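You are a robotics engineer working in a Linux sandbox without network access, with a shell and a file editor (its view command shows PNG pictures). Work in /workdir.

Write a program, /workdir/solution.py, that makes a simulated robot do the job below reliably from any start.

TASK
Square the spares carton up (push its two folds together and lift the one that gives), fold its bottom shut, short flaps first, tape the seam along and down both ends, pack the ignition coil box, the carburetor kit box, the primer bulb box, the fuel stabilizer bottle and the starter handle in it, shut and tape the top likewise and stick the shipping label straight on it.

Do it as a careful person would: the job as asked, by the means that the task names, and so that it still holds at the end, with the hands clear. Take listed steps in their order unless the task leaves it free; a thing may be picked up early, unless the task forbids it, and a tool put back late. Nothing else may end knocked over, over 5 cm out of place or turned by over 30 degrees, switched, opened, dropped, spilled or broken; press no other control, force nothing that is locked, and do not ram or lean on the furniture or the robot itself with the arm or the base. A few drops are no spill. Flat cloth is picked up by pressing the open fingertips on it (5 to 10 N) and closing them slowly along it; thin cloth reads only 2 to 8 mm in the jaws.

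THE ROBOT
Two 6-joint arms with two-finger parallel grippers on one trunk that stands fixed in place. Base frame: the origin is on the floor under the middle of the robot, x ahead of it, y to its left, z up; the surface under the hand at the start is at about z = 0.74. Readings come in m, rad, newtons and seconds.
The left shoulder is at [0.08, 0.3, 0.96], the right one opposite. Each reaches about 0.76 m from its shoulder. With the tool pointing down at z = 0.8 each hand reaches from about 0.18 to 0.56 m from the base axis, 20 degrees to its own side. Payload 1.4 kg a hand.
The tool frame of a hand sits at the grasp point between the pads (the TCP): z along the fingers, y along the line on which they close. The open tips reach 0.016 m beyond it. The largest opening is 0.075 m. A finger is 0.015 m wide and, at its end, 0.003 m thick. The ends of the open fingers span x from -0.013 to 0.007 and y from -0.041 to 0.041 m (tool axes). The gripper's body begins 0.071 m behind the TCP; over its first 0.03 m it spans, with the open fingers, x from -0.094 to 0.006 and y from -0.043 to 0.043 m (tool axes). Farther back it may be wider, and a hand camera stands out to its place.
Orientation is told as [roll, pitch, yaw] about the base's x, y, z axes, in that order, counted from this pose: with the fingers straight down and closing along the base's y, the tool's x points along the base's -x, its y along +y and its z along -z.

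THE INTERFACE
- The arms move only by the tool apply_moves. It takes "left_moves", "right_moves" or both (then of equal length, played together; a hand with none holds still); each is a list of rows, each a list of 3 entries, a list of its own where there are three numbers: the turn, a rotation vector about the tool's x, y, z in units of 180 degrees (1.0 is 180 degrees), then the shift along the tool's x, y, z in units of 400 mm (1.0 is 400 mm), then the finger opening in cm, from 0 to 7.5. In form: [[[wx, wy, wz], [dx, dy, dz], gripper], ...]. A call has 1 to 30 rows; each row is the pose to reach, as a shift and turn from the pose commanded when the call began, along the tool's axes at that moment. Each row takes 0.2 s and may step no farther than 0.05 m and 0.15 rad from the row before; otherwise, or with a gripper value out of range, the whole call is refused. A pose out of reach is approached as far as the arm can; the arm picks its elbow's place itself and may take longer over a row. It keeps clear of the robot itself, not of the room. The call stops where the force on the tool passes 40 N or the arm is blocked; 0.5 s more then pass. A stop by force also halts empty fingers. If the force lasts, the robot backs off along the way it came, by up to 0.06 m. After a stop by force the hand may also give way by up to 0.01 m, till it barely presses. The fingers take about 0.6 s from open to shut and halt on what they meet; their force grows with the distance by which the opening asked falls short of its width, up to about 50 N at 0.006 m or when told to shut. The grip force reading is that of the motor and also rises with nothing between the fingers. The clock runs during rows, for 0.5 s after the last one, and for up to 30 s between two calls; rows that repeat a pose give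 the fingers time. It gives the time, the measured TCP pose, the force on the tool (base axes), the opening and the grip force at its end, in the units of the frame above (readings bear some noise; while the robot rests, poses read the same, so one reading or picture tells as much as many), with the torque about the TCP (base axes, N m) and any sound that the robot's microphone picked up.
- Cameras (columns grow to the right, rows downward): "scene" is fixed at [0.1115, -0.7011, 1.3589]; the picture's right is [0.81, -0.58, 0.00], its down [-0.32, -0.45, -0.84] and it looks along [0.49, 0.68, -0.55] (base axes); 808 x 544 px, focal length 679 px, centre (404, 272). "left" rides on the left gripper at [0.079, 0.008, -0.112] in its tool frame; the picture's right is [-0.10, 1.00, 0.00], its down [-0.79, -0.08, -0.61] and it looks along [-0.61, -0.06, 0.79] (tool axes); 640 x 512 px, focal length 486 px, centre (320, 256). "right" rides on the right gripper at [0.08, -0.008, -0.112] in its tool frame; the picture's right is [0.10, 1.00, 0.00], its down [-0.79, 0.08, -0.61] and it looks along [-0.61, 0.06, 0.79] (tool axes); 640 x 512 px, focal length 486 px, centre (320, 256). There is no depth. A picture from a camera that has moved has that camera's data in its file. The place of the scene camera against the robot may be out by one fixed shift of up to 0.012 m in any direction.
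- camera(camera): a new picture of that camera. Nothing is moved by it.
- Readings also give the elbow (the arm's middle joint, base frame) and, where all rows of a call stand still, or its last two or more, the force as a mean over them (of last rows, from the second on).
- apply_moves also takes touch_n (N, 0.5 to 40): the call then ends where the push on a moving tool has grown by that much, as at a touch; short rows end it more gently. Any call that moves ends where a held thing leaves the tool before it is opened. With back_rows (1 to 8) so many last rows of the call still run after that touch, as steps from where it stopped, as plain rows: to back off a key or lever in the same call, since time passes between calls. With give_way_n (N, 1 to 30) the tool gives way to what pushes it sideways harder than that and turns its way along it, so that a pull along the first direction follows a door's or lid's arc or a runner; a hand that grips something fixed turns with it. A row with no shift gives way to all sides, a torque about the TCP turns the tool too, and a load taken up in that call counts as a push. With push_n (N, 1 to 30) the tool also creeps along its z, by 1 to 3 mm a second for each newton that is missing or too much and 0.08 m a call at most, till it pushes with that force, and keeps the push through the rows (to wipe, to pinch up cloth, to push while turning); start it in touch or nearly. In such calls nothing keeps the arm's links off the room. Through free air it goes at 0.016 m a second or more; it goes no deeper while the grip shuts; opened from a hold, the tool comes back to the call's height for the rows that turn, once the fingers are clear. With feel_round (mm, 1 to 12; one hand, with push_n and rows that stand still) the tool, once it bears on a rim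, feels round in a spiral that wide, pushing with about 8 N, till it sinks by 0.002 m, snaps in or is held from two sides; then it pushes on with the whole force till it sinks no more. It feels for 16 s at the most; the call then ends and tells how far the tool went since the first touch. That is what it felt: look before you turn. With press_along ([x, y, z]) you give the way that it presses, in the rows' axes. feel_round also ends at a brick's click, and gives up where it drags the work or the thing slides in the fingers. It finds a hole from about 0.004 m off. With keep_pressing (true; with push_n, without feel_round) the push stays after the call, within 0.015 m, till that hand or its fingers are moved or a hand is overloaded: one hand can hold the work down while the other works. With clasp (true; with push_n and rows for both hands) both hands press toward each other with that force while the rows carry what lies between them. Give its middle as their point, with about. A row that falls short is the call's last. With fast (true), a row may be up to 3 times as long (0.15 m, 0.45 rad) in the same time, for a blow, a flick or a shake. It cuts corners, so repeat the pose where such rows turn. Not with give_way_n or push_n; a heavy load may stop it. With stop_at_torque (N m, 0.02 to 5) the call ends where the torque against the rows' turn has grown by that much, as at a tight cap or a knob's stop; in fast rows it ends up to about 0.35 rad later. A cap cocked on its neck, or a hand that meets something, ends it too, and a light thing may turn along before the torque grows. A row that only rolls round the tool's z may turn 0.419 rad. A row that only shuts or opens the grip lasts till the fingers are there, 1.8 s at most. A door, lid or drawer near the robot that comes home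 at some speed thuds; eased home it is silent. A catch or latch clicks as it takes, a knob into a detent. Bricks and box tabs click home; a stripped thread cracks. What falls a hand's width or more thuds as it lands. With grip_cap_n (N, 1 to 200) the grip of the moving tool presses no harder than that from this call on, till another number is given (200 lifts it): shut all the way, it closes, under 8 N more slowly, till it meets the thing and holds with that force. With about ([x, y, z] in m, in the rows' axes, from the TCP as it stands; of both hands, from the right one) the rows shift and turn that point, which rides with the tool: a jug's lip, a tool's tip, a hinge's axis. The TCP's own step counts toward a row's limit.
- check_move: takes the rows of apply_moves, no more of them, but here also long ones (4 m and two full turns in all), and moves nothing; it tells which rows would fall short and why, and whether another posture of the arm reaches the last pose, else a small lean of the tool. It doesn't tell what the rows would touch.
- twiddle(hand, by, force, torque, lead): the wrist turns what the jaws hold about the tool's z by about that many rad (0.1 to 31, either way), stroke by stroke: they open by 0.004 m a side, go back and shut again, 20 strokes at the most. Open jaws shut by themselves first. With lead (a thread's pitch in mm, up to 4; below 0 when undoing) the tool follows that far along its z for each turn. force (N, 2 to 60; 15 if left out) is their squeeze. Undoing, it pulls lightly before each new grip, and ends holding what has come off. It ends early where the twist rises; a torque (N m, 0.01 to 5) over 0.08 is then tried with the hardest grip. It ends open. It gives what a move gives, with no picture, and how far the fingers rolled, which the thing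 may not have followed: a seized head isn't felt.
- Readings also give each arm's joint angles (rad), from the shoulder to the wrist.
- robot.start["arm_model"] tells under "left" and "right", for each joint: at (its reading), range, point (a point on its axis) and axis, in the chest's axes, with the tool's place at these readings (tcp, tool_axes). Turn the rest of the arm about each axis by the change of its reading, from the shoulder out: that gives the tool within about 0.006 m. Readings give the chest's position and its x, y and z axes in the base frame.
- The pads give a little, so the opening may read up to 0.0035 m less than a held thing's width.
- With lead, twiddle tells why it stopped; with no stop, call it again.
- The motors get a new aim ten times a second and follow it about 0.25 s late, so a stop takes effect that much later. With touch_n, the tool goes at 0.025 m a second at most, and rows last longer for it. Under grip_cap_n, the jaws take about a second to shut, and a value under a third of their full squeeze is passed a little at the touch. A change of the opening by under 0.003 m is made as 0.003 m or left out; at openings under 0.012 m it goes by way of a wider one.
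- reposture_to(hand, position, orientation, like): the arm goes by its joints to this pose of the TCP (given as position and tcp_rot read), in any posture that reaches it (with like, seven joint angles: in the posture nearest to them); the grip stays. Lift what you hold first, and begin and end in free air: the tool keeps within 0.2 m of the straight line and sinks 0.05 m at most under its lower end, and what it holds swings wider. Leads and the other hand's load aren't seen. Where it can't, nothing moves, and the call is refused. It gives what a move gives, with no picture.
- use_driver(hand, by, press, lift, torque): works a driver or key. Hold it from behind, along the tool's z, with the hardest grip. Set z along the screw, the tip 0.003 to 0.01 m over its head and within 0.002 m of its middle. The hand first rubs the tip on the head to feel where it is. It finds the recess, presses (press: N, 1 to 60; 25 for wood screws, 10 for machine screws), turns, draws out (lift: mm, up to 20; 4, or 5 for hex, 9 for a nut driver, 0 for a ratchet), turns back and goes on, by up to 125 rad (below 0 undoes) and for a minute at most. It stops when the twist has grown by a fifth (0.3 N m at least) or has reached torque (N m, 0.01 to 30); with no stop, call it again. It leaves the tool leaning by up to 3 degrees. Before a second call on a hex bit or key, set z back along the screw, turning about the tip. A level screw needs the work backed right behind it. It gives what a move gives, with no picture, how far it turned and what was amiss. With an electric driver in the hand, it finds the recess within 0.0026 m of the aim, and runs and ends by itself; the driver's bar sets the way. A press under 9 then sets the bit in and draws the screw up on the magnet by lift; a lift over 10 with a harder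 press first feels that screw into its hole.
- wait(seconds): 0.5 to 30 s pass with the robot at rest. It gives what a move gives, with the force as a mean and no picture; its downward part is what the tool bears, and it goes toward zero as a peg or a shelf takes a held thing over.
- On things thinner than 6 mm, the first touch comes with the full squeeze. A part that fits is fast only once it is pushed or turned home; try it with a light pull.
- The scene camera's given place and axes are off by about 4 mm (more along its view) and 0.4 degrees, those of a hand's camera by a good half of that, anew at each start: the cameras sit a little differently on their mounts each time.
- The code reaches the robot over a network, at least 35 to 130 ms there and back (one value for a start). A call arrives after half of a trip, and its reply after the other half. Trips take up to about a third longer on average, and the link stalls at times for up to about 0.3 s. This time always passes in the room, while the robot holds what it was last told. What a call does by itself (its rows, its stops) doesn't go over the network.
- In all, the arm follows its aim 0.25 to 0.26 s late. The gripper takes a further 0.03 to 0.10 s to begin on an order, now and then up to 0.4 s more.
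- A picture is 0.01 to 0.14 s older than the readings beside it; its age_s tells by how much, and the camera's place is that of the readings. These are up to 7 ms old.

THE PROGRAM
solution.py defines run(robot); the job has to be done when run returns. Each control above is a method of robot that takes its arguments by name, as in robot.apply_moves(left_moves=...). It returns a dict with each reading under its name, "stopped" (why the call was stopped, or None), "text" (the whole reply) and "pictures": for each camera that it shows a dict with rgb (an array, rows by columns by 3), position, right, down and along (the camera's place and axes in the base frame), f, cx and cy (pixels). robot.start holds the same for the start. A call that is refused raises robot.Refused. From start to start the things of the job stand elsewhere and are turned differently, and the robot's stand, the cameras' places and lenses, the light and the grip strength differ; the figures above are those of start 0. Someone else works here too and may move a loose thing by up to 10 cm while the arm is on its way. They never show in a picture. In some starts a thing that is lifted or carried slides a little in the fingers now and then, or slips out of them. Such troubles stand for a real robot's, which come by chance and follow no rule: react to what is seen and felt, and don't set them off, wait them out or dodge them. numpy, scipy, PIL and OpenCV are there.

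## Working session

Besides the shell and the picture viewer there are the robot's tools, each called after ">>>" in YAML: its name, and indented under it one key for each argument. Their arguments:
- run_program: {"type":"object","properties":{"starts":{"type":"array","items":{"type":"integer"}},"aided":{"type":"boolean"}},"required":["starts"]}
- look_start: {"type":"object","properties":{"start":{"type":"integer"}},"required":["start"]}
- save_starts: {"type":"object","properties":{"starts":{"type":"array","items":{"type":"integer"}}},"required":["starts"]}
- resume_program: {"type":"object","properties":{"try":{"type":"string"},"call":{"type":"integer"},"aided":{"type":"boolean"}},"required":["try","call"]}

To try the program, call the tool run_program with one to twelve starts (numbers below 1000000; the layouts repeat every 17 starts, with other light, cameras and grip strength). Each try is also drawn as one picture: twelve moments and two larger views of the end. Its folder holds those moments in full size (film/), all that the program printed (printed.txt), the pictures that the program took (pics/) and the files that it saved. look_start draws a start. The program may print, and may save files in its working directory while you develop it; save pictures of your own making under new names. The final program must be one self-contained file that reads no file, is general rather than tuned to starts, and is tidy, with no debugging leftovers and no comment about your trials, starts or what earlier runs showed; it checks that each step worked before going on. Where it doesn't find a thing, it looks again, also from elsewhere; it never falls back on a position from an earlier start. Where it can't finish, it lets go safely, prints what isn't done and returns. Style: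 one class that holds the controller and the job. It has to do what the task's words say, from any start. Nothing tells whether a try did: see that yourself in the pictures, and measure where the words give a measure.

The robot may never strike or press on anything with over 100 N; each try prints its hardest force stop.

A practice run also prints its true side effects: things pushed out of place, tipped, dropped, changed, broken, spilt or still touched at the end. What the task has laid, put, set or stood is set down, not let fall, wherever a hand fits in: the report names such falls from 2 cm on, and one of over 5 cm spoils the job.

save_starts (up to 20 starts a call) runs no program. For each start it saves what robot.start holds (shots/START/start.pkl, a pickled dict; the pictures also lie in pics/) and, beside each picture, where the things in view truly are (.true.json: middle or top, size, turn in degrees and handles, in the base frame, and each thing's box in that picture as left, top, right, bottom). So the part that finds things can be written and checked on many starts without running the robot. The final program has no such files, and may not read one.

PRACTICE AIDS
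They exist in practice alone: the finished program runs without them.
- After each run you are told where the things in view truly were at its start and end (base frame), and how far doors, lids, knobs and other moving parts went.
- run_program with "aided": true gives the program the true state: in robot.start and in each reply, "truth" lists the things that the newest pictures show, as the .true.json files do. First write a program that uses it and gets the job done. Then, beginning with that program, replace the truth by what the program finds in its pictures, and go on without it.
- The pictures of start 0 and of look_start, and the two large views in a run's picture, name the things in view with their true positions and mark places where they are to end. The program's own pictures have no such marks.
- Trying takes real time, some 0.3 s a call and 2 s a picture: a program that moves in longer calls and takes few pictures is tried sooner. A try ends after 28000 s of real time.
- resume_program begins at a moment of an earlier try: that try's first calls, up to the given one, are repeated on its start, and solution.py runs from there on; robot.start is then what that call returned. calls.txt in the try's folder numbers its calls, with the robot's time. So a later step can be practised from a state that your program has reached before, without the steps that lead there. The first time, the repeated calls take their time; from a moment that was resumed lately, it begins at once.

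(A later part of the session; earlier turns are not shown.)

```bash
cd /workdir && cat src/a_geo.py src/b_things.py
```

```text
"""Squares a flat carton up, shuts and tapes its bottom, packs it, shuts and tapes its top and labels it."""
import re
from itertools import product
from types import SimpleNamespace

import cv2
import numpy as np
from scipy.optimize import least_squares
from scipy.spatial.transform import Rotation

HANDS = ("left", "right")
SIDE = {"left": 1, "right": -1}
OTHER = {"left": "right", "right": "left"}
X, Y, UP = np.eye(3)
ZERO = np.zeros(3)
DOWN = np.diag([-1.0, 1.0, -1.0])
TABLE = 0.74

# The arms: which of the seven readings are real joints, how stiff they are (N m / rad), the lag that
# their friction leaves (rad) and how far they give beyond what their motors read (rad / N m).
JOINTS = [0, 1, 3, 4, 5, 6]
STIFFNESS = np.array([80.0, 80.0, 80.0, 10.0, 10.0, 10.0])
FRICTION = np.array([0.007, 0.007, 0.010, 0.009, 0.007, 0.009])
FLEX = np.radians([0.09, 0.09, 0.12, 0.3, 0.3, 0.3])
TIP = np.array([-0.003, 0.0, 0.016])
COLUMN, ARM_BALLS = np.array([0.06, 0.3, 0.0]), 11


# ---------------------------------------------------------------- geometry

def vec(*values):
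    return np.array(values, float)


def norm(v):
    return np.linalg.norm(v, axis=-1)


def unit(v):
    return v / (norm(v)[..., None] + 1e-12)


def sin(degrees):
    return np.sin(np.radians(degrees))


def cos(degrees):
    return np.cos(np.radians(degrees))


def wrap(degrees, period=360):
    return (degrees + period / 2) % period - period / 2


def heading(v):
    return np.degrees(np.arctan2(v[1], v[0]))


def level(degrees):
    """The level unit vector with this heading."""
    return vec(cos(degrees), sin(degrees), 0)


def turn(rotvec):
    return Rotation.from_rotvec(rotvec).as_matrix()


def about(axis, degrees):
    return turn(np.radians(degrees) * axis)


def rotvec_of(R):
    return Rotation.from_matrix(R).as_rotvec()


def frame(z, x):
    """The axes with z as given and x as near to the given as can be."""
    z = unit(z)
    x = unit(x - z * (x @ z))
    return np.stack([x, np.cross(z, x), z], 1)


def box_distance(points, boxes):
    """Signed distances of points (..., 3) from boxes (centre, axes, half sizes): (..., boxes)."""
    centre, axes, half = (np.array(part) for part in zip(*boxes))
    local = points @ axes.transpose(1, 0, 2).reshape(3, -1) - np.einsum("bi,bij->bj", centre, axes).ravel()
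    out = np.abs(local.reshape(*points.shape[:-1], -1, 3)) - half
    beyond = np.maximum(out, 0)
    return np.sqrt(np.einsum("...i,...i", beyond, beyond)) + np.minimum(out.max(-1), 0)


def moved(boxes, origin, axes):
    return [(origin + axes @ c, axes @ R, half) for c, R, half in boxes]


# ---------------------------------------------------------------- arms

def make_arm(model, chest, chest_axes):
    """An arm's geometry in the base frame, with its errors: joint offsets (6), base shift (3), camera mount (6)."""
    axis = unit(np.array(model["axis"])[JOINTS] @ chest_axes)
    return SimpleNamespace(
        at=np.array(model["at"])[JOINTS], range=np.array(model["range"])[JOINTS],
        point=np.array(model["point"])[JOINTS] @ chest_axes + chest, axis=axis,
        skew=np.array([np.cross(np.eye(3), a) for a in axis]),
        tcp=np.array(model["tcp"]) @ chest_axes + chest,
        tool=Rotation.from_matrix((np.array(model["tool_axes"]) @ chest_axes).T).as_matrix(), error=np.zeros(15))


def forward(arm, q):
    """For joint angles (n, 6): the tool's places and axes, and a point on each joint's axis and its direction."""
    d = np.atleast_2d(q) - arm.at
    R, t = np.broadcast_to(np.eye(3), (len(d), 3, 3)), np.zeros((len(d), 3))
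    points, axes = [], []
    for i, K in enumerate(arm.skew):
        points.append(R @ arm.point[i] + t)
        axes.append(R @ arm.axis[i])
        R = R @ (np.eye(3) + np.sin(d[:, i, None, None]) * K + (1 - np.cos(d[:, i, None, None])) * (K @ K))
        t = points[-1] - R @ arm.point[i]
    return R @ arm.tcp + t, R @ arm.tool, np.stack(points, 1), np.stack(axes, 1)


def inverse(arm, p, R):
    """Joint angles for tool poses (n, 3), (n, 3, 3) in closed form, and how far inside their ranges they lie."""
    p, R = np.atleast_2d(p), R.reshape(-1, 3, 3)
    across, z0 = arm.axis[1], arm.tool[:, 2]
    out0 = np.cross(across, UP)

    def planar(v):
        return v @ out0 + 1j * v[2]

    wrist0 = arm.point[5] + arm.axis[5] * ((arm.point[4] - arm.point[5]) @ arm.axis[5])
    upper, fore = planar(arm.point[2] - arm.point[1]), planar(arm.point[3] - arm.point[2])
    wrist = p + R @ (arm.tool.T @ (wrist0 - arm.tcp)) - arm.point[0]
    swing = np.arctan2(wrist[:, 1], wrist[:, 0])
    out = np.stack([np.cos(swing), np.sin(swing), 0 * swing], 1)
    z = R[:, :, 2]
    pitch = -np.angle(((z * out).sum(1) + 1j * z[:, 2]) / planar(z0))
    span = ((wrist * out).sum(1) + 1j * wrist[:, 2] - planar(wrist0 - arm.point[3]) * np.exp(-1j * pitch)
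            - planar(arm.point[1] - arm.point[0]))
    stretch = (abs(span) ** 2 - abs(upper) ** 2 - abs(fore) ** 2) / (2 * abs(upper) * abs(fore))
    elbow = np.arccos(np.clip(stretch, -1, 1)) + np.angle(fore / upper)
    shoulder = -np.angle(span / (upper + fore * np.exp(-1j * elbow)))
    yaw = np.arcsin(np.clip((z * np.cross(UP, out)).sum(1), -1, 1)) - np.arcsin(z0 @ across)
    link = planar(arm.axis[4]) * np.exp(-1j * pitch)
    link = out * link.real[:, None] + UP * link.imag[:, None]
    roll = np.angle((arm.axis[4] @ (arm.tool[:, 0] + 1j * arm.tool[:, 1])) / (link * (R[:, :, 0] + 1j * R[:, :, 1])).sum(1))
    q = arm.at + np.stack([
        np.sign(arm.axis[0, 2]) * (swing - np.arctan2(out0[1], out0[0])), shoulder, elbow, pitch - shoulder - elbow,
        yaw * np.sign(np.cross(arm.axis[4], z0) @ across), roll * np.sign(arm.axis[5] @ z0)], 1)
    middle = arm.range.mean(1)
    q = (q - middle + np.pi) % (2 * np.pi) - np.pi + middle
    margin = np.minimum(q - arm.range[:, 0], arm.range[:, 1] - q).min(1)
    return q, np.minimum(margin, 3 * (0.99 - stretch))


def joint_torques(points, axes, at, force):
    """The torques about the joints of a force (n, 3) that acts at (n, 3)."""
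    return (np.cross(axes, at[:, None] - points) * np.reshape(force, (-1, 1, 3))).sum(2)


def own_weight(arm, q):
    """The torques of the arm's own weight about its joints."""
    p, R, P, A = forward(arm, q)
    lumps = np.stack([(P[:, 1] + P[:, 2]) / 2, P[:, 2], (P[:, 2] + P[:, 3]) / 2, P[:, 3], P[:, 4], P[:, 5],
                      p + R @ vec(-0.04, 0, -0.08)], 1)
    mass = (vec(2, 2, 3, 3, 4, 5, 6) > np.arange(6)[:, None]) * vec(1, 0.4, 0.6, 0.4, 0.4, 0.4, 0.7)
    lever = mass @ lumps - mass.sum(1)[:, None] * P
    return -9.81 * (A[..., 0] * lever[..., 1] - A[..., 1] * lever[..., 0])


def hand_balls(side, opening):
    """Balls (x, y, z, radius) in the tool's axes that fill the hand; the first four are the fingertips."""
    gap = opening / 200
    balls = [(x, s * (gap + 0.0015), 0.0135, 0.0025) for s in (-1, 1) for x in (-0.006, 0.0)]
    for z, back, radius in ((0.003, -0.011, 0.003), (-0.008, -0.016, 0.004), (-0.02, -0.03, 0.006),
                            (-0.034, -0.05, 0.008), (-0.048, -0.068, 0.01), (-0.062, -0.086, 0.011)):
        for x in np.linspace(back + radius, 0.006 - radius, int((0.006 - back) / (2.6 * radius)) + 1):
            balls += [(x, s * (gap + radius), z, radius) for s in (-1, 1)]
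    balls += [(x, y, -0.086, 0.017) for x in (-0.079, -0.044, -0.009) for y in (-0.029, 0, 0.029)]
    balls += [(-0.044, 0, -0.115, 0.034), (-0.044, 0, -0.15, 0.034)]
    balls += [(0.01, side * 0.004, -0.125, 0.012), (0.035, side * 0.006, -0.125, 0.009),
              (0.058, side * 0.007, -0.124, 0.009), (0.087, side * 0.008, -0.123, 0.021)]
    return np.array(balls)


def arm_balls(arm, q, carried):
    """Centres (n, m, 3) and radii (m) of the balls that fill the hand with what it carries, and the arm."""
    p, R, P, A = forward(arm, q)
    upper, fore = P[:, 2] - P[:, 1], P[:, 3] - P[:, 2]
    crank = 0.06 * unit(np.cross(fore, A[:, 1]))
    wrist = p + R @ vec(-0.044, 0, -0.167)
    links = [P[:, 1] + f * upper for f in (0.3, 0.55, 0.8, 1.0)]
    links += [P[:, 2] + f * fore + (1 - f) * crank for f in (0.2, 0.4, 0.6, 0.8, 1.0)]
    links += [(P[:, 3] + wrist) / 2, wrist + 0.055 * unit(P[:, 4] - wrist)]
    centres = np.concatenate([p[:, None] + carried[:, :3] @ R.transpose(0, 2, 1), np.stack(links, 1)], 1)
    return centres + arm.error[6:9], np.r_[carried[:, 3], 0.04, 0.04, 0.04, 0.048, 0.048, np.full(6, 0.038)]


def tool_turns(step=10, rolls=24):
    """Tool orientations spread evenly over all that point down or about level."""
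    count = int(41253 / step ** 2)
    height = 1 - 2 * (np.arange(count) + 0.5) / count
    aims = [frame(level(137.508 * i) * np.sqrt(1 - h * h) + h * UP, X + 0.01 * Y) for i, h in enumerate(height) if h < 0.1]
    return (np.array(aims)[:, None] @ turn(np.outer(np.arange(rolls) * 2 * np.pi / rolls, UP))).reshape(-1, 3, 3)


def touching(point, normal, R):
    """The TCP's place at which the shut fingertips, turned as R (..., 3, 3), touch a face at this point."""
    reach = 0.004 * np.abs(normal @ R[..., 0].T) + 0.003 * np.abs(normal @ R[..., 1].T)
    return point - R @ TIP + np.multiply.outer(reach, normal)


# ---------------------------------------------------------------- the things of the job

LENGTH, WIDTH, HEIGHT, CARD, FLAP = 0.21, 0.15, 0.096, 0.0035, 0.075
BOTTOM, TOP = 0, 1
LONG, SHORT = (0, 2), (1, 3)
CREASE = (0.3, 0.23)
FURNITURE = [(vec(0.5, 0, TABLE - 0.05), np.eye(3), vec(0.6, 0.9, 0.05)),
             (vec(0.05, 0, 0.8), np.eye(3), vec(0.125, 0.445, 0.065)),
             (vec(0.02, 0, 1.3), np.eye(3), vec(0.05, 0.05, 0.5))]

# The tape gun as it lies on its side: x from the handle to the roller, z up from the table.
ROLLER, ROLLER_RADIUS = vec(0.1425, -0.048, 0.031), 0.012
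ROLL, HANDLE = vec(0.039, 0.008, 0.031), vec(-0.0875, -0.0185, 0.0285)
GUN_BOXES = [(HANDLE, np.eye(3), vec(0.066, 0.011, 0.017)), (ROLL, np.eye(3), vec(0.05, 0.05, 0.027)),
             (vec(0.115, -0.027, 0.028), about(UP, -40), vec(0.047, 0.017, 0.028))]
GUN_GRIP, GUN_GRIP_TURN = vec(-0.04, -0.0185, 0.023), np.diag([1.0, -1.0, -1.0])
GUN_WEIGHT, GUN_MIDDLE = 4.5, vec(0.022, -0.006, 0.028)

# The spares in the order of packing: the size (the jaws close along y), the place on the carton's floor (along,
# across, up), and the stretch of x and the width at which to grip. What is tall goes to the middle, so that the
# short flaps can be creased down into the carton.
SPARES = {name: SimpleNamespace(size=vec(*size), slot=vec(*slot), stretch=stretch, width=width)
          for name, size, slot, stretch, width in (
    ("carburetor kit box", (0.075, 0.048, 0.024), (-0.045, -0.032, 0), (-0.024, 0.024), 0.048),
    ("fuel stabilizer bottle", (0.088, 0.044, 0.026), (0.046, -0.032, 0), (-0.026, 0.006), 0.044),
    ("ignition coil box", (0.085, 0.052, 0.036), (0, 0.031, 0), (-0.02, 0.02), 0.052),
    ("primer bulb box", (0.05, 0.04, 0.032), (0, -0.037, 0.026), (-0.008, 0.008), 0.04),
    ("starter handle", (0.044, 0.078, 0.02), (0, 0.027, 0.036), (-0.01, -0.01), 0.026))}
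SPARE_SQUEEZE = 15

# The label's feeder has its front toward -y, and the label juts out over it.
LABEL, LABEL_END, PINCH = vec(0.076, 0.114, 0), vec(0, -0.083, 0.075), 0.014
SHAPES = {name: [(spare.size[2] / 2 * UP, np.eye(3), spare.size / 2)] for name, spare in SPARES.items()}
SHAPES["starter handle"] = [(vec(0.012, 0, 0.01), np.eye(3), vec(0.01, 0.039, 0.01)),
                            (vec(-0.01, 0, 0.01), np.eye(3), vec(0.012, 0.0105, 0.008))]
SHAPES["tape gun"] = GUN_BOXES
SHAPES["label feeder"] = [(0.0375 * UP, np.eye(3), vec(0.06, 0.059, 0.0375))]
SHAPES["leaflet"] = [(vec(0, -0.035, 0.133), about(X, -25), vec(0.21, 0.004, 0.146)),
                     (vec(0, 0.03, 0.09), np.eye(3), vec(0.15, 0.065, 0.09))]


def make_thing(origin, axes):
    return SimpleNamespace(origin=origin, axes=axes)


def make_carton(origin, axes, skew=90.0, flaps=None):
    """A carton: x along it, z to its top, the front wall at +y. Flaps: bottom and top of front, right, back, left."""
    return SimpleNamespace(origin=origin, axes=axes, skew=skew, flaps=np.zeros((2, 4)) if flaps is None else flaps)


def altered(thing, **changes):
    return SimpleNamespace(**{**vars(thing), **changes})


def bent(carton, end, flaps, angle):
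    angles = carton.flaps.copy()
    angles[end, list(flaps)] = angle
    return altered(carton, flaps=angles)


def walls(carton):
    """For each wall: its middle, the direction along it, the direction into the carton and half its length."""
    rise = WIDTH * vec(cos(carton.skew), -sin(carton.skew), 0)
    a, b = vec(-LENGTH / 2, WIDTH / 2, 0), vec(LENGTH / 2, WIDTH / 2, 0)
    corners = carton.origin + np.array([a, b, b + rise, a + rise, a]) @ carton.axes.T
    along = unit(np.diff(corners, axis=0))
    inward = np.cross(along, carton.axes[:, 2])
    return (corners[:-1] + corners[1:]) / 2 - inward * CARD / 2, along, inward, vec(LENGTH, WIDTH, LENGTH, WIDTH) / 2


def flap_frame(carton, end, wall, angle):
    """A flap's hinge, the direction from there to its edge, and its outer face's normal."""
    middle, _, inward, _ = walls(carton)
    out = (2 * end - 1) * carton.axes[:, 2]
    hinge = middle[wall] + out * (HEIGHT / 2 - CARD * (wall % 2))
    return hinge, out * cos(angle) + inward[wall] * sin(angle), out * sin(angle) - inward[wall] * cos(angle)


def panels(carton):
    """The four walls, the four bottom flaps and the four top flaps as boxes."""
    middle, along, inward, half = walls(carton)
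    z, rim = carton.axes[:, 2], HEIGHT / 2 - CARD * (np.arange(4) % 2)
    boxes = [(middle[i], np.stack([along[i], z, inward[i]], 1), vec(half[i], rim[i], CARD / 2)) for i in range(4)]
    for end, i in product((BOTTOM, TOP), range(4)):
        out, c, s = (2 * end - 1) * z, cos(carton.flaps[end, i]), sin(carton.flaps[end, i])
        edge = out * c + inward[i] * s
        boxes.append((middle[i] + out * rim[i] + edge * FLAP / 2, np.stack([along[i], edge, out * s - inward[i] * c], 1),
                      vec(half[i] - 0.003, FLAP / 2, CARD / 2)))
    return boxes


def lowest(boxes):
    return min(c[2] - np.abs(R[2]) @ half for c, R, half in boxes)


def standing(carton, **changes):
    """The carton, changed, at the height at which it rests on the table."""
    carton = altered(carton, **changes)
    return altered(carton, origin=carton.origin + (TABLE - lowest(panels(carton))) * UP)


def gun_balls():
    """Balls that fill the gun, in the axes of the tool that holds it."""
    balls = [(*(HANDLE + x * X), 0.018) for x in (-0.05, -0.02, 0.01, 0.04)]
    balls += [(*(ROLL + 0.036 * level(a) + z * UP), 0.018) for a in range(0, 360, 45) for z in (-0.012, 0.012)]
    balls += [(*(ROLLER + vec(x, y, z)), 0.012) for x, y in ((0, 0), (-0.022, 0.016), (-0.045, 0.025))
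              for z in (-0.018, 0, 0.014)]
    balls = np.array(balls)
    return np.c_[(balls[:, :3] - GUN_GRIP) @ GUN_GRIP_TURN, balls[:, 3]]


def gun_pose(roller, travel, lean):
    """The tool pose that puts the roller here, rolling along travel, with the gun's nose leading by lean degrees."""
    axes = frame(np.cross(UP, travel), travel * sin(lean) - UP * cos(lean))
    return roller + axes @ (GUN_GRIP - ROLLER), axes @ GUN_GRIP_TURN


def spare_balls(name, place, axes):
    """Balls that fill a spare, in the axes of a tool that has this place and these axes in the spare's."""
    size = SPARES[name].size
    corners = np.array(list(product((-1, 0, 1), (-1, 0, 1), (0,)))) * (size - size[2]) / 2 + size[2] / 2 * UP
    return np.c_[(corners - place) @ axes, np.full(len(corners), size[2] / 2 + 0.002)]
```

```bash
cd /workdir && cat src/d_move.py
```

```text
class Packer:
    """The controller of both arms, and the job."""

    def __init__(self, robot):
        self.robot, self.reading = robot, robot.start
        chest, chest_axes = np.array(self.reading["chest position"]), np.array(self.reading["chest axes"])
        self.arm = {h: make_arm(self.reading["arm_model"][h], chest, chest_axes) for h in HANDS}
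        self.hand = {h: SimpleNamespace(grip=7.5, contact=TIP, weight=0.0, middle=ZERO, held=np.zeros((0, 4)))
                     for h in HANDS}
        self.turns, self.random = tool_turns(), np.random.default_rng(0)
        self.things, self.carton = {}, None
        for h in HANDS:
            self.resync(h)

    # ------------------------------------------------------------ where the arms are

    def angles(self, h):
        return np.array(self.reading[h + "_joint angles"])[JOINTS]

    def commanded(self, h):
        """The pose that the motors are aiming at, from the torques that they give."""
        arm, q = self.arm[h], self.angles(h)
        p, _, P, A = forward(arm, q)
        torques = joint_torques(P, A, p, self.reading[h + "_ft_force"]) + A @ self.reading[h + "_wrist_torque"]
        p, R, _, _ = forward(arm, q - torques / STIFFNESS)
        return p[0], R[0]

    def read_pose(self, h):
        turned = Rotation.from_euler("xyz", self.reading[h + "_tcp_rot"]).as_matrix()
        return np.array(self.reading[h + "_position"]), turned @ DOWN

    def load_torques(self, h, q, push):
        """The torques about the joints of what the hand carries and of the answer to its push."""
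        hand = self.hand[h]
        p, R, P, A = forward(self.arm[h], q)
        return joint_torques(P, A, p + R @ hand.middle, -hand.weight * UP) - joint_torques(P, A, p + R @ hand.contact, push)

    def posture(self, h):
        """The joint angles as they truly are."""
        arm, q = self.arm[h], self.angles(h)
        return q + arm.error[:6] + FLEX * (own_weight(arm, q) + self.load_torques(h, q, self.hand[h].push))[0]

    def pose_at(self, h, q):
        p, R, _, _ = forward(self.arm[h], q)
        return p[0] + self.arm[h].error[6:9], R[0]

    def pose(self, h):
        return self.pose_at(h, self.posture(h))

    def aim(self, h):
        return self.pose_at(h, self.hand[h].q)

    def point(self, h):
        """Where the point that the hand works with is."""
        p, R = self.pose(h)
        return p + R @ self.hand[h].contact

    def felt(self, h):
        """The force with which the hand pushes, from how far it has stayed behind its aim."""
        hand = self.hand[h]
        p, R, P, A = forward(self.arm[h], hand.q)
        levers = np.cross(A[0], p + R @ hand.contact - P[0]) / (STIFFNESS * FRICTION)[:, None]
        return hand.push + np.linalg.lstsq(levers, (hand.q - self.posture(h)) / FRICTION, rcond=None)[0]

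    def solve(self, h, p, R):
        return inverse(self.arm[h], p - self.arm[h].error[6:9], R)

    def resync(self, h):
        hand = self.hand[h]
        hand.push, hand.lag, hand.trim = ZERO, np.zeros(6), np.zeros(6)
        hand.q, hand.command = self.posture(h), self.read_pose(h)

    # ------------------------------------------------------------ moving

    def play(self, rows, **options):
        """Runs {hand: (postures, grips, pushes)}, with aims that make up for load, friction and the arms' errors."""
        aims, lags = {}, {}
        for h, (q, grip, push) in rows.items():
            arm, hand = self.arm[h], self.hand[h]
            load, lags[h] = self.load_torques(h, q, push), [hand.lag]
            for step in np.diff(q, axis=0, prepend=[hand.q]):
                lags[h].append(np.clip(lags[h][-1] + step / 0.002, -1, 1))
            motors = (q - arm.error[:6] - FLEX * (own_weight(arm, q) + load) - load / STIFFNESS
                      + FRICTION * lags[h][1:] + hand.trim)
            p, R, _, _ = forward(arm, np.clip(motors, arm.range[:, 0] + 0.01, arm.range[:, 1] - 0.01))
            aims[h] = np.r_[[hand.command[0]], p], np.r_[[hand.command[1]], R]
        shifts = {h: np.diff(p, axis=0) for h, (p, _) in aims.items()}
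        turns = {h: rotvec_of(R[:-1].transpose(0, 2, 1) @ R[1:]) for h, (_, R) in aims.items()}
        parts = np.max([np.maximum(norm(shifts[h]) / 0.048, norm(turns[h]) / 0.145) for h in rows], 0).astype(int) + 1
        index, share = np.repeat(np.arange(len(parts)), parts), np.concatenate([np.arange(1, n + 1) / n for n in parts])
        aims = {h: (p[index] + shifts[h][index] * share[:, None], R[index] @ turn(turns[h][index] * share[:, None]))
                for h, (p, R) in aims.items()}
        first = 0
        while first < len(index):
            steps = {}
            for h, (p, R) in aims.items():
                p0, R0 = self.hand[h].command
                steps[h] = rotvec_of(R0.T @ R[first:first + 30]) / np.pi, (p[first:first + 30] - p0) @ R0 / 0.4
            wide = np.flatnonzero(np.max([norm(w) for w, _ in steps.values()], 0) > 0.9)
            count = wide[0] if len(wide) else min(30, len(index) - first)
            self.reading = self.robot.apply_moves(**options, **{
                h + "_moves": [[w[k].tolist(), d[k].tolist(), float(rows[h][1][index[first + k]])] for k in range(count)]
                for h, (w, d) in steps.items()})
            short = re.search(r"out of reach.*?row (\d+)", self.reading["text"])
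            first += int(short[1]) if short else count
            for h, (q, grip, push) in rows.items():
                hand, k = self.hand[h], index[first - 1]
                hand.q, hand.grip, hand.push, hand.lag = q[k], grip[k], push[k], lags[h][k + 1]
                hand.command = aims[h][0][first - 1], aims[h][1][first - 1]
            reset = [h for h in HANDS if self.reading["stopped"] or f"{h} hand out of reach" in self.reading["text"]]
            for h in reset:
                self.resync(h)
            if reset:
                return False
        return True

    def move(self, ways, speed=0.12, hold=0, **options):
        """Moves along straight lines through {hand: [(p, R, grip, push), ...]}; what is left out or None stays."""
        last = {h: (*self.aim(h), self.hand[h].grip, self.hand[h].push) for h in ways}
        rows = {h: [] for h in ways}
        for i in range(max(len(way) for way in ways.values())):
            ends = {}
            for h, way in ways.items():
                given = (*way[min(i, len(way) - 1)], None, None, None)
                ends[h] = [old if new is None else new for old, new in zip(last[h], given)]
            turns = {h: rotvec_of(last[h][1].T @ ends[h][1]) for h in ways}
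            count = 1 + int(max(max(norm(ends[h][0] - last[h][0]) / (0.2 * speed), norm(turns[h]) / min(0.12, 2 * speed),
                                    norm(ends[h][3] - last[h][3]) / 2.5) for h in ways))
            for h, share in product(ways, np.arange(1, count + 1) / count):
                (p0, R0, _, f0), (p1, _, grip, f1) = last[h], ends[h]
                rows[h].append((p0 + (p1 - p0) * share, R0 @ turn(turns[h] * share), grip, f0 + (f1 - f0) * share))
            last = ends
        for h in ways:
            p, R, grip, push = (np.array(part) for part in zip(*rows[h] + rows[h][-1:] * hold))
            q, margin = self.solve(h, p, R)
            if margin.min() < min(-0.04, margin[0] - 0.02):
                raise RuntimeError(f"the {h} hand can't reach where it has to go")
            rows[h] = q, grip, push
        return self.play(rows, **options)

    def settle(self, *hands, within=0.0012):
        """Trims the aims till the hands have come to rest where they should."""
        for _ in range(3):
            rows = {}
            for h in hands:
                hand, (p, R) = self.hand[h], self.aim(h)
                if norm(self.point(h) - p - R @ hand.contact) > within:
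                    miss = hand.q - self.posture(h)
                    hand.trim = hand.trim + np.where(np.abs(miss) > 0.0015, miss, 0)
                    rows[h] = np.array([hand.q] * 2), [hand.grip] * 2, np.array([hand.push] * 2)
            if not rows or not self.play(rows):
                return

    def nudge(self, h, shift=ZERO, grip=None, push=None, **options):
        return self.move({h: [(self.aim(h)[0] + shift, None, grip, push)]}, **options)

    def wait(self, seconds):
        self.reading = self.robot.wait(seconds=seconds)

    # ------------------------------------------------------------ keeping clear

    def obstacles(self, *without):
        things = {name: moved(SHAPES[name], thing.origin, thing.axes) for name, thing in self.things.items()}
        things["carton"] = panels(self.carton) if self.carton else []
        return FURNITURE + [box for name, boxes in things.items() if name not in without for box in boxes]

    def balls(self, h, q=None, grip=None):
        hand = self.hand[h]
        carried = np.r_[hand_balls(SIDE[h], hand.grip if grip is None else grip), hand.held]
        return arm_balls(self.arm[h], hand.q if q is None else q, carried)

    @staticmethod
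    def gaps(balls, boxes, other=None):
        """How far each ball (n, m) is from the boxes and from the other arm's balls."""
        centres, radii = balls
        low, high = centres.min((0, 1)) - 0.09, centres.max((0, 1)) + 0.09
        near = [b for b in boxes if (np.abs(b[0] - (low + high) / 2) < (high - low) / 2 + np.abs(b[1]) @ b[2]).all()]
        gap = box_distance(centres, near).min(-1) if near else np.full(centres.shape[:2], 0.1)
        if other is not None:
            there, sizes = other[0][0], other[1]
            square = (centres ** 2).sum(-1)[..., None] - 2 * centres @ there.T + (there ** 2).sum(-1)
            gap = np.minimum(gap, (np.sqrt(np.maximum(square, 0)) - sizes).min(-1) - 0.008)
        hand = centres[:, :-ARM_BALLS]
        columns = np.hypot(hand[..., 0] - COLUMN[0], np.abs(hand[..., 1]) - COLUMN[1]) - 0.075
        gap[:, :-ARM_BALLS] = np.minimum(gap[:, :-ARM_BALLS], columns + np.maximum(hand[..., 2] - 1.05, 0))
        return gap - radii

    def ease(self, h, p, R, grip, boxes, touched=(), other=None):
        """Rates tool poses: 1 and more is at ease, under 0 is out of reach or in the way of something.

        The fingertips may touch the boxes named so, and the rest of the hand needs less room the nearer it is to them."""
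        q, margin = self.solve(h, p, R)
        rating = (margin - 0.02) / 0.12
        for chunk in np.array_split(np.flatnonzero(rating > 0), 1 + (rating > 0).sum() // 200):
            if len(chunk):
                balls = self.balls(h, q[chunk], grip)
                away = norm(balls[0][0][:, None] - balls[0][0][:4]).min(1)
                need = np.minimum(0.002 + 0.2 * away, 0.015)
                room = np.minimum(self.gaps(balls, boxes, other) / np.maximum(need, 0.006),
                                  np.where(away > 0, (self.gaps(balls, touched) + 0.001) / need, 9))
                rating[chunk] = np.minimum(rating[chunk], room.min(1))
        return rating

    def best(self, h, stages, costs, grip=0):
        """The best candidate and its worth. A stage: the candidates' poses, the boxes to avoid and to touch, other balls."""
        rating = np.full(len(costs), 1.3)
        for p, R, *_ in stages:
            rating = np.minimum(rating, (self.solve(h, p, R)[1] - 0.02) / 0.12)
        order = np.argsort(costs - rating)
        order = order[rating[order] > 0]
        found, worth = None, -np.inf
        for first in range(0, len(order), 150):
            keep = order[first:first + 150]
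            for p, R, *around in stages:
                keep = keep[(rating[keep] > 0) & (rating[keep] - costs[keep] > worth)]
                if len(keep):
                    rating[keep] = np.minimum(rating[keep], self.ease(h, p[keep], R[keep], grip, *around))
            for k in keep[rating[keep] > 0]:
                if rating[k] - costs[k] > worth:
                    found, worth = k, rating[k] - costs[k]
        return found, worth

    def route(self, h, goal, grip, without=()):
        """Postures that lead to the goal posture clear of everything, or None."""
        start, boxes, other = self.hand[h].q, self.obstacles(*without), self.balls(OTHER[h])
        grip = max(grip, self.hand[h].grip)
        ends = self.balls(h, np.array([start, goal]), grip)
        end_gaps = self.gaps(ends, boxes, other)

        def line(a, b):
            return np.linspace(a, b, int(np.abs(b - a).max() / 0.04) + 2)[1:]

        def clear(a, b):
            balls = self.balls(h, line(a, b), grip)
            need = np.min([gap - 0.002 + 0.15 * norm(balls[0] - at) for at, gap in zip(ends[0], end_gaps)], 0)
            return (self.gaps(balls, boxes, other) > np.minimum(need, 0.022)).all()

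        def around(q):
            p, R = self.pose_at(h, q)
            shifts = [ZERO] + [d * way for d in (0.04, 0.08, 0.15) for way in (UP, -R[:, 2], unit(UP - R[:, 2]))]
            near, margin = self.solve(h, p + np.array(shifts), np.array([R] * len(shifts)))
            return [q] + [n for n in near[1:][margin[1:] > 0.02] if clear(q, n)]

        def length(nodes):
            return np.abs(np.diff(nodes, axis=0) * vec(2, 2, 1.5, 1, 1, 0.8)).max(1).sum()

        if clear(start, goal):
            return line(start, goal)
        outs, ins, limits = around(start), around(goal), self.arm[h].range
        ways = [[start, a, b, goal] for a in outs for b in ins]
        for spread in [0] + [0.3] * 3 + [0.6] * 4:
            if spread:
                vias = np.clip((start + goal) / 2 + self.random.normal(vec(0, -0.3, -0.3, 0.3, 0, 0), spread, (40, 6)),
                               limits[:, 0] + 0.1, limits[:, 1] - 0.1)
                vias = vias[self.gaps(self.balls(h, vias, grip), boxes, other).min(1) > 0.03]
                ways = [[start, outs[self.random.integers(len(outs))], via, ins[self.random.integers(len(ins))], goal]
                        for via in vias]
            for way in sorted(ways, key=length):
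                if all(clear(a, b) for a, b in zip(way[1:-2], way[2:-1])):
                    return np.concatenate([line(a, b) for a, b in zip(way, way[1:])])
        return None

    def travel(self, h, p, R, grip=None, without=()):
        """Takes a hand to a pose through free air."""
        hand = self.hand[h]
        grip = hand.grip if grip is None else grip
        goal, margin = self.solve(h, p, R)
        for _ in range(3):
            way = self.route(h, goal[0], grip, without) if margin[0] > -0.02 else None
            if way is None:
                break
            way = np.r_[[hand.q], way]
            places, axes, _, _ = forward(self.arm[h], way)
            steps = np.max([norm(np.diff(places, axis=0)) / 0.045, np.abs(np.diff(way, axis=0)).max(1) / 0.14,
                            norm(rotvec_of(axes[:-1].transpose(0, 2, 1) @ axes[1:])) / 0.135], 0)
            run = np.r_[0, np.cumsum(steps + 1e-9)]
            at = np.r_[np.linspace(0, max(run[-1] - 0.4, 0), int(run[-1]) + 2)[1:], run[-1]]
            q = np.stack([np.interp(at, run, joint) for joint in way.T], 1)
            hand.trim = np.zeros(6)
            if self.play({h: (q, [grip] * len(q), np.zeros((len(q), 3)))}):
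                return
        raise RuntimeError(f"the {h} hand found no free way")

    def reach(self, ways):
        """Takes both hands to the beginnings of their ways, in whichever order works."""
        for first in sorted(ways, key=lambda h: -norm(self.aim(h)[0] - ways[OTHER[h]][0][0]))[::-1]:
            if self.route(first, self.solve(first, *ways[first][0][:2])[0][0], ways[first][0][2]) is not None:
                break
        else:
            self.park(OTHER[first])
        for h in (first, OTHER[first]):
            self.travel(h, *ways[h][0][:3])

    def park(self, h):
        out = 35 * SIDE[h]
        self.travel(h, COLUMN * vec(1, SIDE[h], 1) + 0.25 * level(out) + 1.05 * UP, about(UP, out) @ about(Y, -25) @ DOWN)
```

```bash
cd /workdir && cat src/e_square.py src/f_job.py
```

```text
    # ------------------------------------------------------------ squaring the carton up

    @staticmethod
    def fold_pose(carton, h, skew, gap=0.0, rise=0.0, push=ZERO):
        """The pose in which a hand's shut tips bear with their leading corner on its fold of the lying carton."""
        along = level(heading(carton.axes[:, 0]))
        tip = (carton.origin + carton.axes[:, 1] * WIDTH / 2) * vec(1, 1, 0) + (TABLE + rise) * UP
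        tip = tip - SIDE[h] * (LENGTH / 2 + 0.003 + gap) * along
        if h == "right":
            tip = tip + WIDTH * (along * cos(skew) + UP * sin(skew)) + 0.0015 * UP
        lean = np.interp(skew, [110, 150], [66, 78]) if h == "right" else 60
        R = frame(SIDE[h] * along * cos(lean) - UP * sin(lean), np.cross(along, UP))
        return tip - R @ TIP, R, 0, push

    def square_worth(self, carton):
        boxes = self.obstacles("carton")[1:]
        poses = [(h, skew, gap) for h in HANDS for skew, gap in ((0, 0.015), (45, 0), (90, 0), (140, 0))]
        return min(self.ease(h, *self.fold_pose(carton, h, skew, gap)[:2], 0, boxes, FURNITURE[:0])[0] for h, skew, gap in poses)

    def square(self, rise, force):
        """Pushes the folds together, lifts the right one, and bends the walls past square so that they stay."""
        carton, off = self.carton, {h: np.zeros(3) for h in HANDS}
        along = level(heading(carton.axes[:, 0]))
        across, skew = np.cross(UP, along), carton.skew if carton.skew > 8 else 2

        def at(h, *args, **options):
            p, *rest = self.fold_pose(carton, h, *args, **options)
            return p + off[h], *rest

        def miss(h, skew):
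            p, R = at(h, skew)[:2]
            return self.point(h) - p - R @ TIP

        def lift(skews, speed):
            """Takes the right fold along its arc, and tells whether it has come along."""
            ways = {"left": [], "right": []}
            for skew in skews:
                wall = along * cos(skew) + UP * sin(skew)
                push = np.interp(skew, [2, 12], [0, 2]) * np.cross(wall, across) - wall * np.interp(skew, [20, 90], [force, 8])
                ways["left"].append(at("left", 0, push=-along * (push @ along) - 4 * UP))
                ways["right"].append(at("right", skew, push=push))
            moved_on = self.move(ways, speed=speed)
            spot = WIDTH * wall + miss("right", skew) - along * (miss("left", 0) @ along)
            off["right"] -= 0.3 * across * (spot @ across)
            print("   lift %d: r %.4f skew %.0f" % (skew, norm(spot), np.degrees(np.arctan2(spot[2], spot @ along))), self.felt("right").round(1), (1e3 * miss("left", 0)).round(1))
            return moved_on and abs(np.hypot(spot @ along, spot[2]) - WIDTH) < 0.011

        self.reach({h: [at(h, skew, 0.015, 0.03)] for h in HANDS})
        self.move({h: [at(h, skew, 0.014, 0.004)] for h in HANDS}, speed=0.06)
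        self.move({h: [at(h, skew, 0.014, -0.005 * (h == "right"), -4 * UP * (h == "left" or skew < 8))] for h in HANDS}, speed=0.03, hold=2)
        if skew < 8:
            off["right"][2] = miss("right", 0)[2] + rise - WIDTH * sin(skew)
        self.move({"left": [at("left", 0, 0.004, push=along - 4 * UP)], "right": [at("right", skew, 0.008)]}, speed=0.03, hold=1)
        self.settle("right", within=0.001)
        self.move({"left": [at("left", 0, push=4 * along - 4 * UP)], "right": [at("right", skew, -0.014)]}, speed=0.02, hold=1)
        self.rep()
        for h in HANDS:
            off[h] += along * (miss(h, skew) @ along)
        steps = [([skew], 0.02)] + [(np.arange(max(a, skew), b + 1, 5), speed) for a, b, speed in (
            (5, 10, 0.015), (15, 25, 0.03), (30, 45, 0.05), (50, 70, 0.06), (75, 95, 0.06)) if b > skew]
        if abs((off["right"] - off["left"]) @ along) < 0.016 and all(lift(*step) for step in steps):
            off["right"][2] = 0.002
            self.move({"right": [at("right", 97, push=-6 * UP)]}, hold=1)
            self.move({"left": [at("left", 0, 0.02, 0.02), at("left", 0, 0.1, 0.15)]})
            self.move({"right": [at("right", skew, push=-5 * UP) for skew in range(100, 146, 5)]}, speed=0.05)
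            self.trace("over")
            self.wait(2)
            self.move({"right": [at("right", skew, push=-2 * UP) for skew in range(140, 94, -5)]
                       + [at("right", 90, 0, 0.012), at("right", 85, 0, 0.04)]}, speed=0.05)
            self.carton = altered(carton, skew=87.0)
        else:
            self.move({h: [(None, None, None, ZERO), (self.aim(h)[0] - 0.03 * SIDE[h] * along + 0.02 * UP,)] for h in HANDS}, speed=0.05)

    # ------------------------------------------------------------ the carton

    def pair(self, options, stages_of):
        """The best of several ways to share a job between both hands: the way, and each hand's candidate."""
        found, worth = None, -np.inf
        for option in options:
            first, second = sorted(HANDS, key=lambda h: self.best(h, *stages_of(option, h))[1])
            stages, costs = stages_of(option, first)
            a, worth_a = self.best(first, stages, costs)
            if a is None or worth_a < worth:
                continue
            others = [self.balls(first, self.solve(first, p[a], R[a])[0], 0) for p, R, *_ in stages]
            stages, costs = stages_of(option, second)
            b, worth_b = self.best(second, [(*stage, other) for stage, other in zip(stages, others)], costs)
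            if b is not None and min(worth_a, worth_b) > worth:
                found, worth = (option, {first: a, second: b}), min(worth_a, worth_b)
        return found, worth

    def plan_carry(self, start, goal, height=0.0):
        """How both hands clasp the carton by two walls and take it to the goal: their ways and the plan's worth."""
        spin = rotvec_of(goal.axes @ start.axes.T)
        count = 2 + int(np.degrees(norm(spin)) / 8)
        cartons = [standing(start, origin=start.origin + (goal.origin - start.origin) * f, axes=turn(spin * f) @ start.axes)
                   for f in np.linspace(0, 1, count)]
        cartons = [start] + [altered(c, origin=c.origin + 0.014 * UP) for c in cartons] + [goal]
        boxes, grid = self.obstacles("carton"), list(product(range(0, 360, 6), (52, 58, 64, 70), (1, -1)))
        costs = np.array([abs(lean - 62) / 60 for _, lean, _ in grid])

        def poses(normal, carton, gap, rows=slice(None)):
            arounds = [(about(normal, a) @ UP, lean, flip) for a, lean, flip in grid[rows]]
            R = carton.axes @ np.array([frame(u * sin(lean) - normal * cos(lean), flip * np.cross(normal, u))
                                        for u, lean, flip in arounds])
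            spot = normal * (np.abs(normal) @ vec(LENGTH, WIDTH, 0) / 2 + CARD + gap) + height * start.axes[2, 2] * UP
            return touching(carton.origin + carton.axes @ spot, carton.axes @ normal, R), R

        def stages_of(normal, h):
            some = [(start, 0.025), (goal, 0.025)] + [(c, 0) for c in [start, goal] + cartons[1:-1:3] + cartons[-2:-1]]
            return [(*poses(normal * SIDE[h], c, gap), boxes, panels(c)) for c, gap in some], costs

        normals = [n for n in (X, -X, Y, -Y) if max(abs(c.axes[2] @ n) for c in (start, goal)) < 0.3
                   and (start.axes + goal.axes)[1] @ n > 0.3]
        found, worth = self.pair(normals, stages_of)
        if found is None:
            return None, worth
        normal, picks = found
        print('    clasp', normal, {h: grid[k] for h, k in picks.items()}, round(worth, 2))
        steps = [(start, 0.025, 0), (start, 0, 0)] + [(c, 0, 1) for c in cartons] + [(goal, 0, 0), (goal, 0.025, 0)]
        return {h: [(*(part[0] for part in poses(normal * SIDE[h], c, gap, slice(k, k + 1))), 0,
                     -firm * SIDE[h] * c.axes @ normal) for c, gap, firm in steps] for h, k in picks.items()}, worth

    def carry(self, ways, goal, squeeze=7.0):
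        ways = {h: [(p, R, grip, push * squeeze) for p, R, grip, push in way] for h, way in ways.items()}
        self.reach(ways)
        self.move({h: way[1:3] for h, way in ways.items()}, speed=0.05, hold=1)
        self.move({h: way[3:-3] for h, way in ways.items()}, speed=0.1)
        self.move({h: way[-3:] for h, way in ways.items()}, speed=0.05)
        self.carton = goal

    def stand(self, end, bearing):
        """Stands the carton at the work place with this end up and its length at this bearing."""
        for _ in range(8):
            carton = self.carton
            rise, now = (2 * end - 1) * carton.axes[2, 2], heading(carton.axes[:, 0])
            if rise > 0.9 and abs(wrap(bearing - now, 180)) < 8 and norm((carton.origin - self.place)[:2]) < 0.025:
                return
            tips = [tip for tip in (90, -90) if (2 * end - 1) * (carton.axes @ about(X, tip))[2, 2] > rise + 0.5]
            if tips:
                options = [(tip, b) for b in (min(bearing, 90), 90) for tip in tips] + [(0, 90)] * bool(abs(wrap(now - 90, 180)) > 8)
            else:
                options = [(0, bearing)] + [(0, now + wrap(bearing - now, 180) / 2)] * bool(abs(wrap(bearing - now, 180)) > 20)
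            plans = []
            for tip, b in dict.fromkeys(options):
                goal = standing(carton, origin=self.place, axes=about(UP, wrap(b - now, 180)) @ carton.axes @ about(X, tip))
                plans.append((*self.plan_carry(carton, goal), goal))
                print("   carry plan", tip, b, plans[-1][1])
                if plans[-1][1] > 0.35:
                    break
            ways, _, goal = max(plans, key=lambda plan: plan[1])
            if ways is None:
                raise RuntimeError("the carton can't be clasped")
            self.carry(ways, goal)
            self.see_carton()
        raise RuntimeError("the carton didn't come to stand as it should")

    # ------------------------------------------------------------ the flaps

    def plan_flap(self, h, carton, end, wall, stages, radius, side=1, aside=0.0, other=None, fence=()):
        """How a hand bears on a flap, from outside (side 1) or from inside (-1).

        A stage gives the flap's angle (None: at rest), the tips' gap from it and their distance from the hinge."""
        turns, follow = np.concatenate([self.turns] * 2), np.repeat([0.0, 0.3], len(self.turns))
        rest, boxes = carton.flaps[end, wall], self.obstacles("carton") + list(fence)
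        head_on = np.abs(turns[:, :, 2] @ walls(carton)[2][wall])

        def poses(rows, angle, gap=0.0, out=radius):
            angle = rest if angle is None else angle
            inner = max(angle, 0) if side > 0 else angle
            hinge, edge, face = flap_frame(carton, end, wall, inner)
            R = turn(np.outer(follow[rows], np.radians(inner) * np.cross(face, edge))) @ turns[rows]
            point = hinge + FLAP * flap_frame(carton, end, wall, angle)[1] - (FLAP - out) * edge
            return touching(point + side * (CARD / 2 + gap) * face + aside * walls(carton)[1][wall % 2], side * face, R), R, side * face

        def at(angle, gap=0.0, out=radius, force=0.0):
            p, R, face = poses(slice(k, k + 1), angle, gap, out)
            return p[0], R[0], 0, -face * force

        k, worth = self.best(h, [(*poses(slice(None), *stage)[:2], boxes,
                                  panels(bent(carton, end, [wall], rest if stage[0] is None else stage[0])), other) for stage in stages],
                             0.2 * (1 + side * turns[:, :, 2] @ flap_frame(carton, end, wall, side * 60)[2])
                             + 8 * np.maximum(head_on - 0.45, 0) * (rest < 25))
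        return SimpleNamespace(hand=h, end=end, wall=wall, side=side, radius=radius, at=at, worth=worth, fresh=abs(rest) < 15, angle=rest,
                               force=CREASE[wall % 2] / radius)

    def balls_at(self, h, p, R, grip=0, *_):
        return self.balls(h, self.solve(h, p, R)[0], grip)

    def plan_flaps(self, end, flaps, stages, radius, side=1, asides=(0,)):
        """Each hand's work on the flap of its side. The arms keep to their sides of the carton's middle."""
        middle, along, inward, _ = walls(self.carton)
        near, far = sorted(flaps, key=lambda i: -middle[i][1])
        fence = [(self.carton.origin, frame(UP, inward[near]), vec(0.001, 0.4 if flaps == SHORT else 0.15, 0.6))]
        plans = [max((self.plan_flap(h, self.carton, end, wall, stages, radius, side, aside, fence=fence)
                      for aside in asides), key=lambda work: work.worth) for h, wall in zip(HANDS, (near, far))]
        return self.choose([plans], "the flaps are out of reach")

    @staticmethod
    def choose(plans, trouble):
        """The plan whose worst part is the best."""
        plans = [plan for plan in plans if min(part.worth for part in plan) > -np.inf]
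        if not plans:
            raise RuntimeError(trouble)
        print("   plans", [[round(float(part.worth), 2) for part in plan] for plan in plans])
        return max(plans, key=lambda plan: min(part.worth for part in plan))

    def sweep(self, works, goal):
        """Pushes flaps on step by step, each time with the force that the last step took; tells whether they got there."""
        for step in range(12):
            ways, gains = {}, []
            for work in works:
                angles = work.angle + work.side * np.arange(-20, 50, 1.5)
                misses = np.array([p + R @ TIP for p, R, *_ in map(work.at, angles)]) - self.point(work.hand)
                now = angles[np.argmin(norm(misses))]
                felt = self.felt(work.hand) @ work.at(now, force=1)[3]
                print("   sweep", work.hand, round(now), "off %.3f" % norm(misses).min(), "f %.1f" % felt, self.felt(work.hand).round(1))
                left = work.side * (goal - now)
                if step == 2 and work.fresh and felt < 0.35 * work.force:
                    return False
                if left > 3:
                    force = np.clip(felt, 0.5 * work.force, 1.4 * work.force)
                    ways[work.hand] = [work.at(now + work.side * min(22, left + 3) * f / 3, force=force) for f in (1, 2, 3)]
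                    gains.append(work.side * (now - work.angle))
                work.angle = now
            if not ways or step > 1 and max(gains) < 2.5:
                break
            self.move(ways, speed=0.07)
            self.probe()
        return all(work.side * (goal - work.angle) < 12 for work in works)

    @staticmethod
    def release(work):
        """The way on which a hand lets its flap spring back."""
        return [work.at(work.angle * f) for f in np.linspace(0.95, 0.5, 5)] + [work.at(0.45 * work.angle, 0.015)]

    def let_spring(self, works, seconds):
        """Holds the flaps till their creases have set, and lets them go."""
        self.trace("bent")
        self.wait(seconds)
        self.move({work.hand: self.release(work) for work in works}, speed=0.06)
        for work in works:
            self.carton = bent(self.carton, work.end, [work.wall], 0.58 * work.angle)

    def splay(self):
        """Bends the short top flaps out, so that a hand fits into the carton."""
        stages = [(None, 0.012), (None, 0.012, FLAP + 0.02), (-18,), (-45,), (-80,)]
        works = self.plan_flaps(TOP, SHORT, stages, 0.056, -1, (0, 0.02, -0.02))
        self.reach({work.hand: [work.at(*stages[1])] for work in works})
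        self.move({work.hand: [work.at(*stages[0]), work.at(None)] for work in works}, speed=0.06)
        self.settle(*HANDS, within=0.003)
        self.sweep(works, -80)
        self.let_spring(works, 4)

    def fold(self, end, flaps):
        """Bends two opposite flaps in at once, so that each hand takes up the other's push."""
        works = self.plan_flaps(end, flaps, [(90,), (45,), (0,), (None, 0.004), (None, 0.02)], 0.055)
        self.reach({work.hand: [work.at(None, 0.02)] for work in works})
        self.move({work.hand: [work.at(None)] for work in works}, speed=0.05)
        self.settle(*HANDS, within=0.003)
        self.trace("start")
        if not self.sweep(works, 90):
            raise RuntimeError("flap")
        self.let_spring(works, 4 if flaps == LONG else 0.5)

    def crease(self, end, angle):
        """Bends both short flaps on into the carton, so far that they spring back only till they lie level."""
        works = self.plan_flaps(end, SHORT, [(angle,), (90,), (None,), (None, 0.02)], 0.05, asides=(0, 0.02, -0.02))
        self.reach({work.hand: [work.at(None, 0.02)] for work in works})
        self.move({work.hand: [work.at(None)] for work in works}, speed=0.06)
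        self.sweep(works, 90)
        self.sweep(works, angle)
        self.let_spring(works, 10)
```

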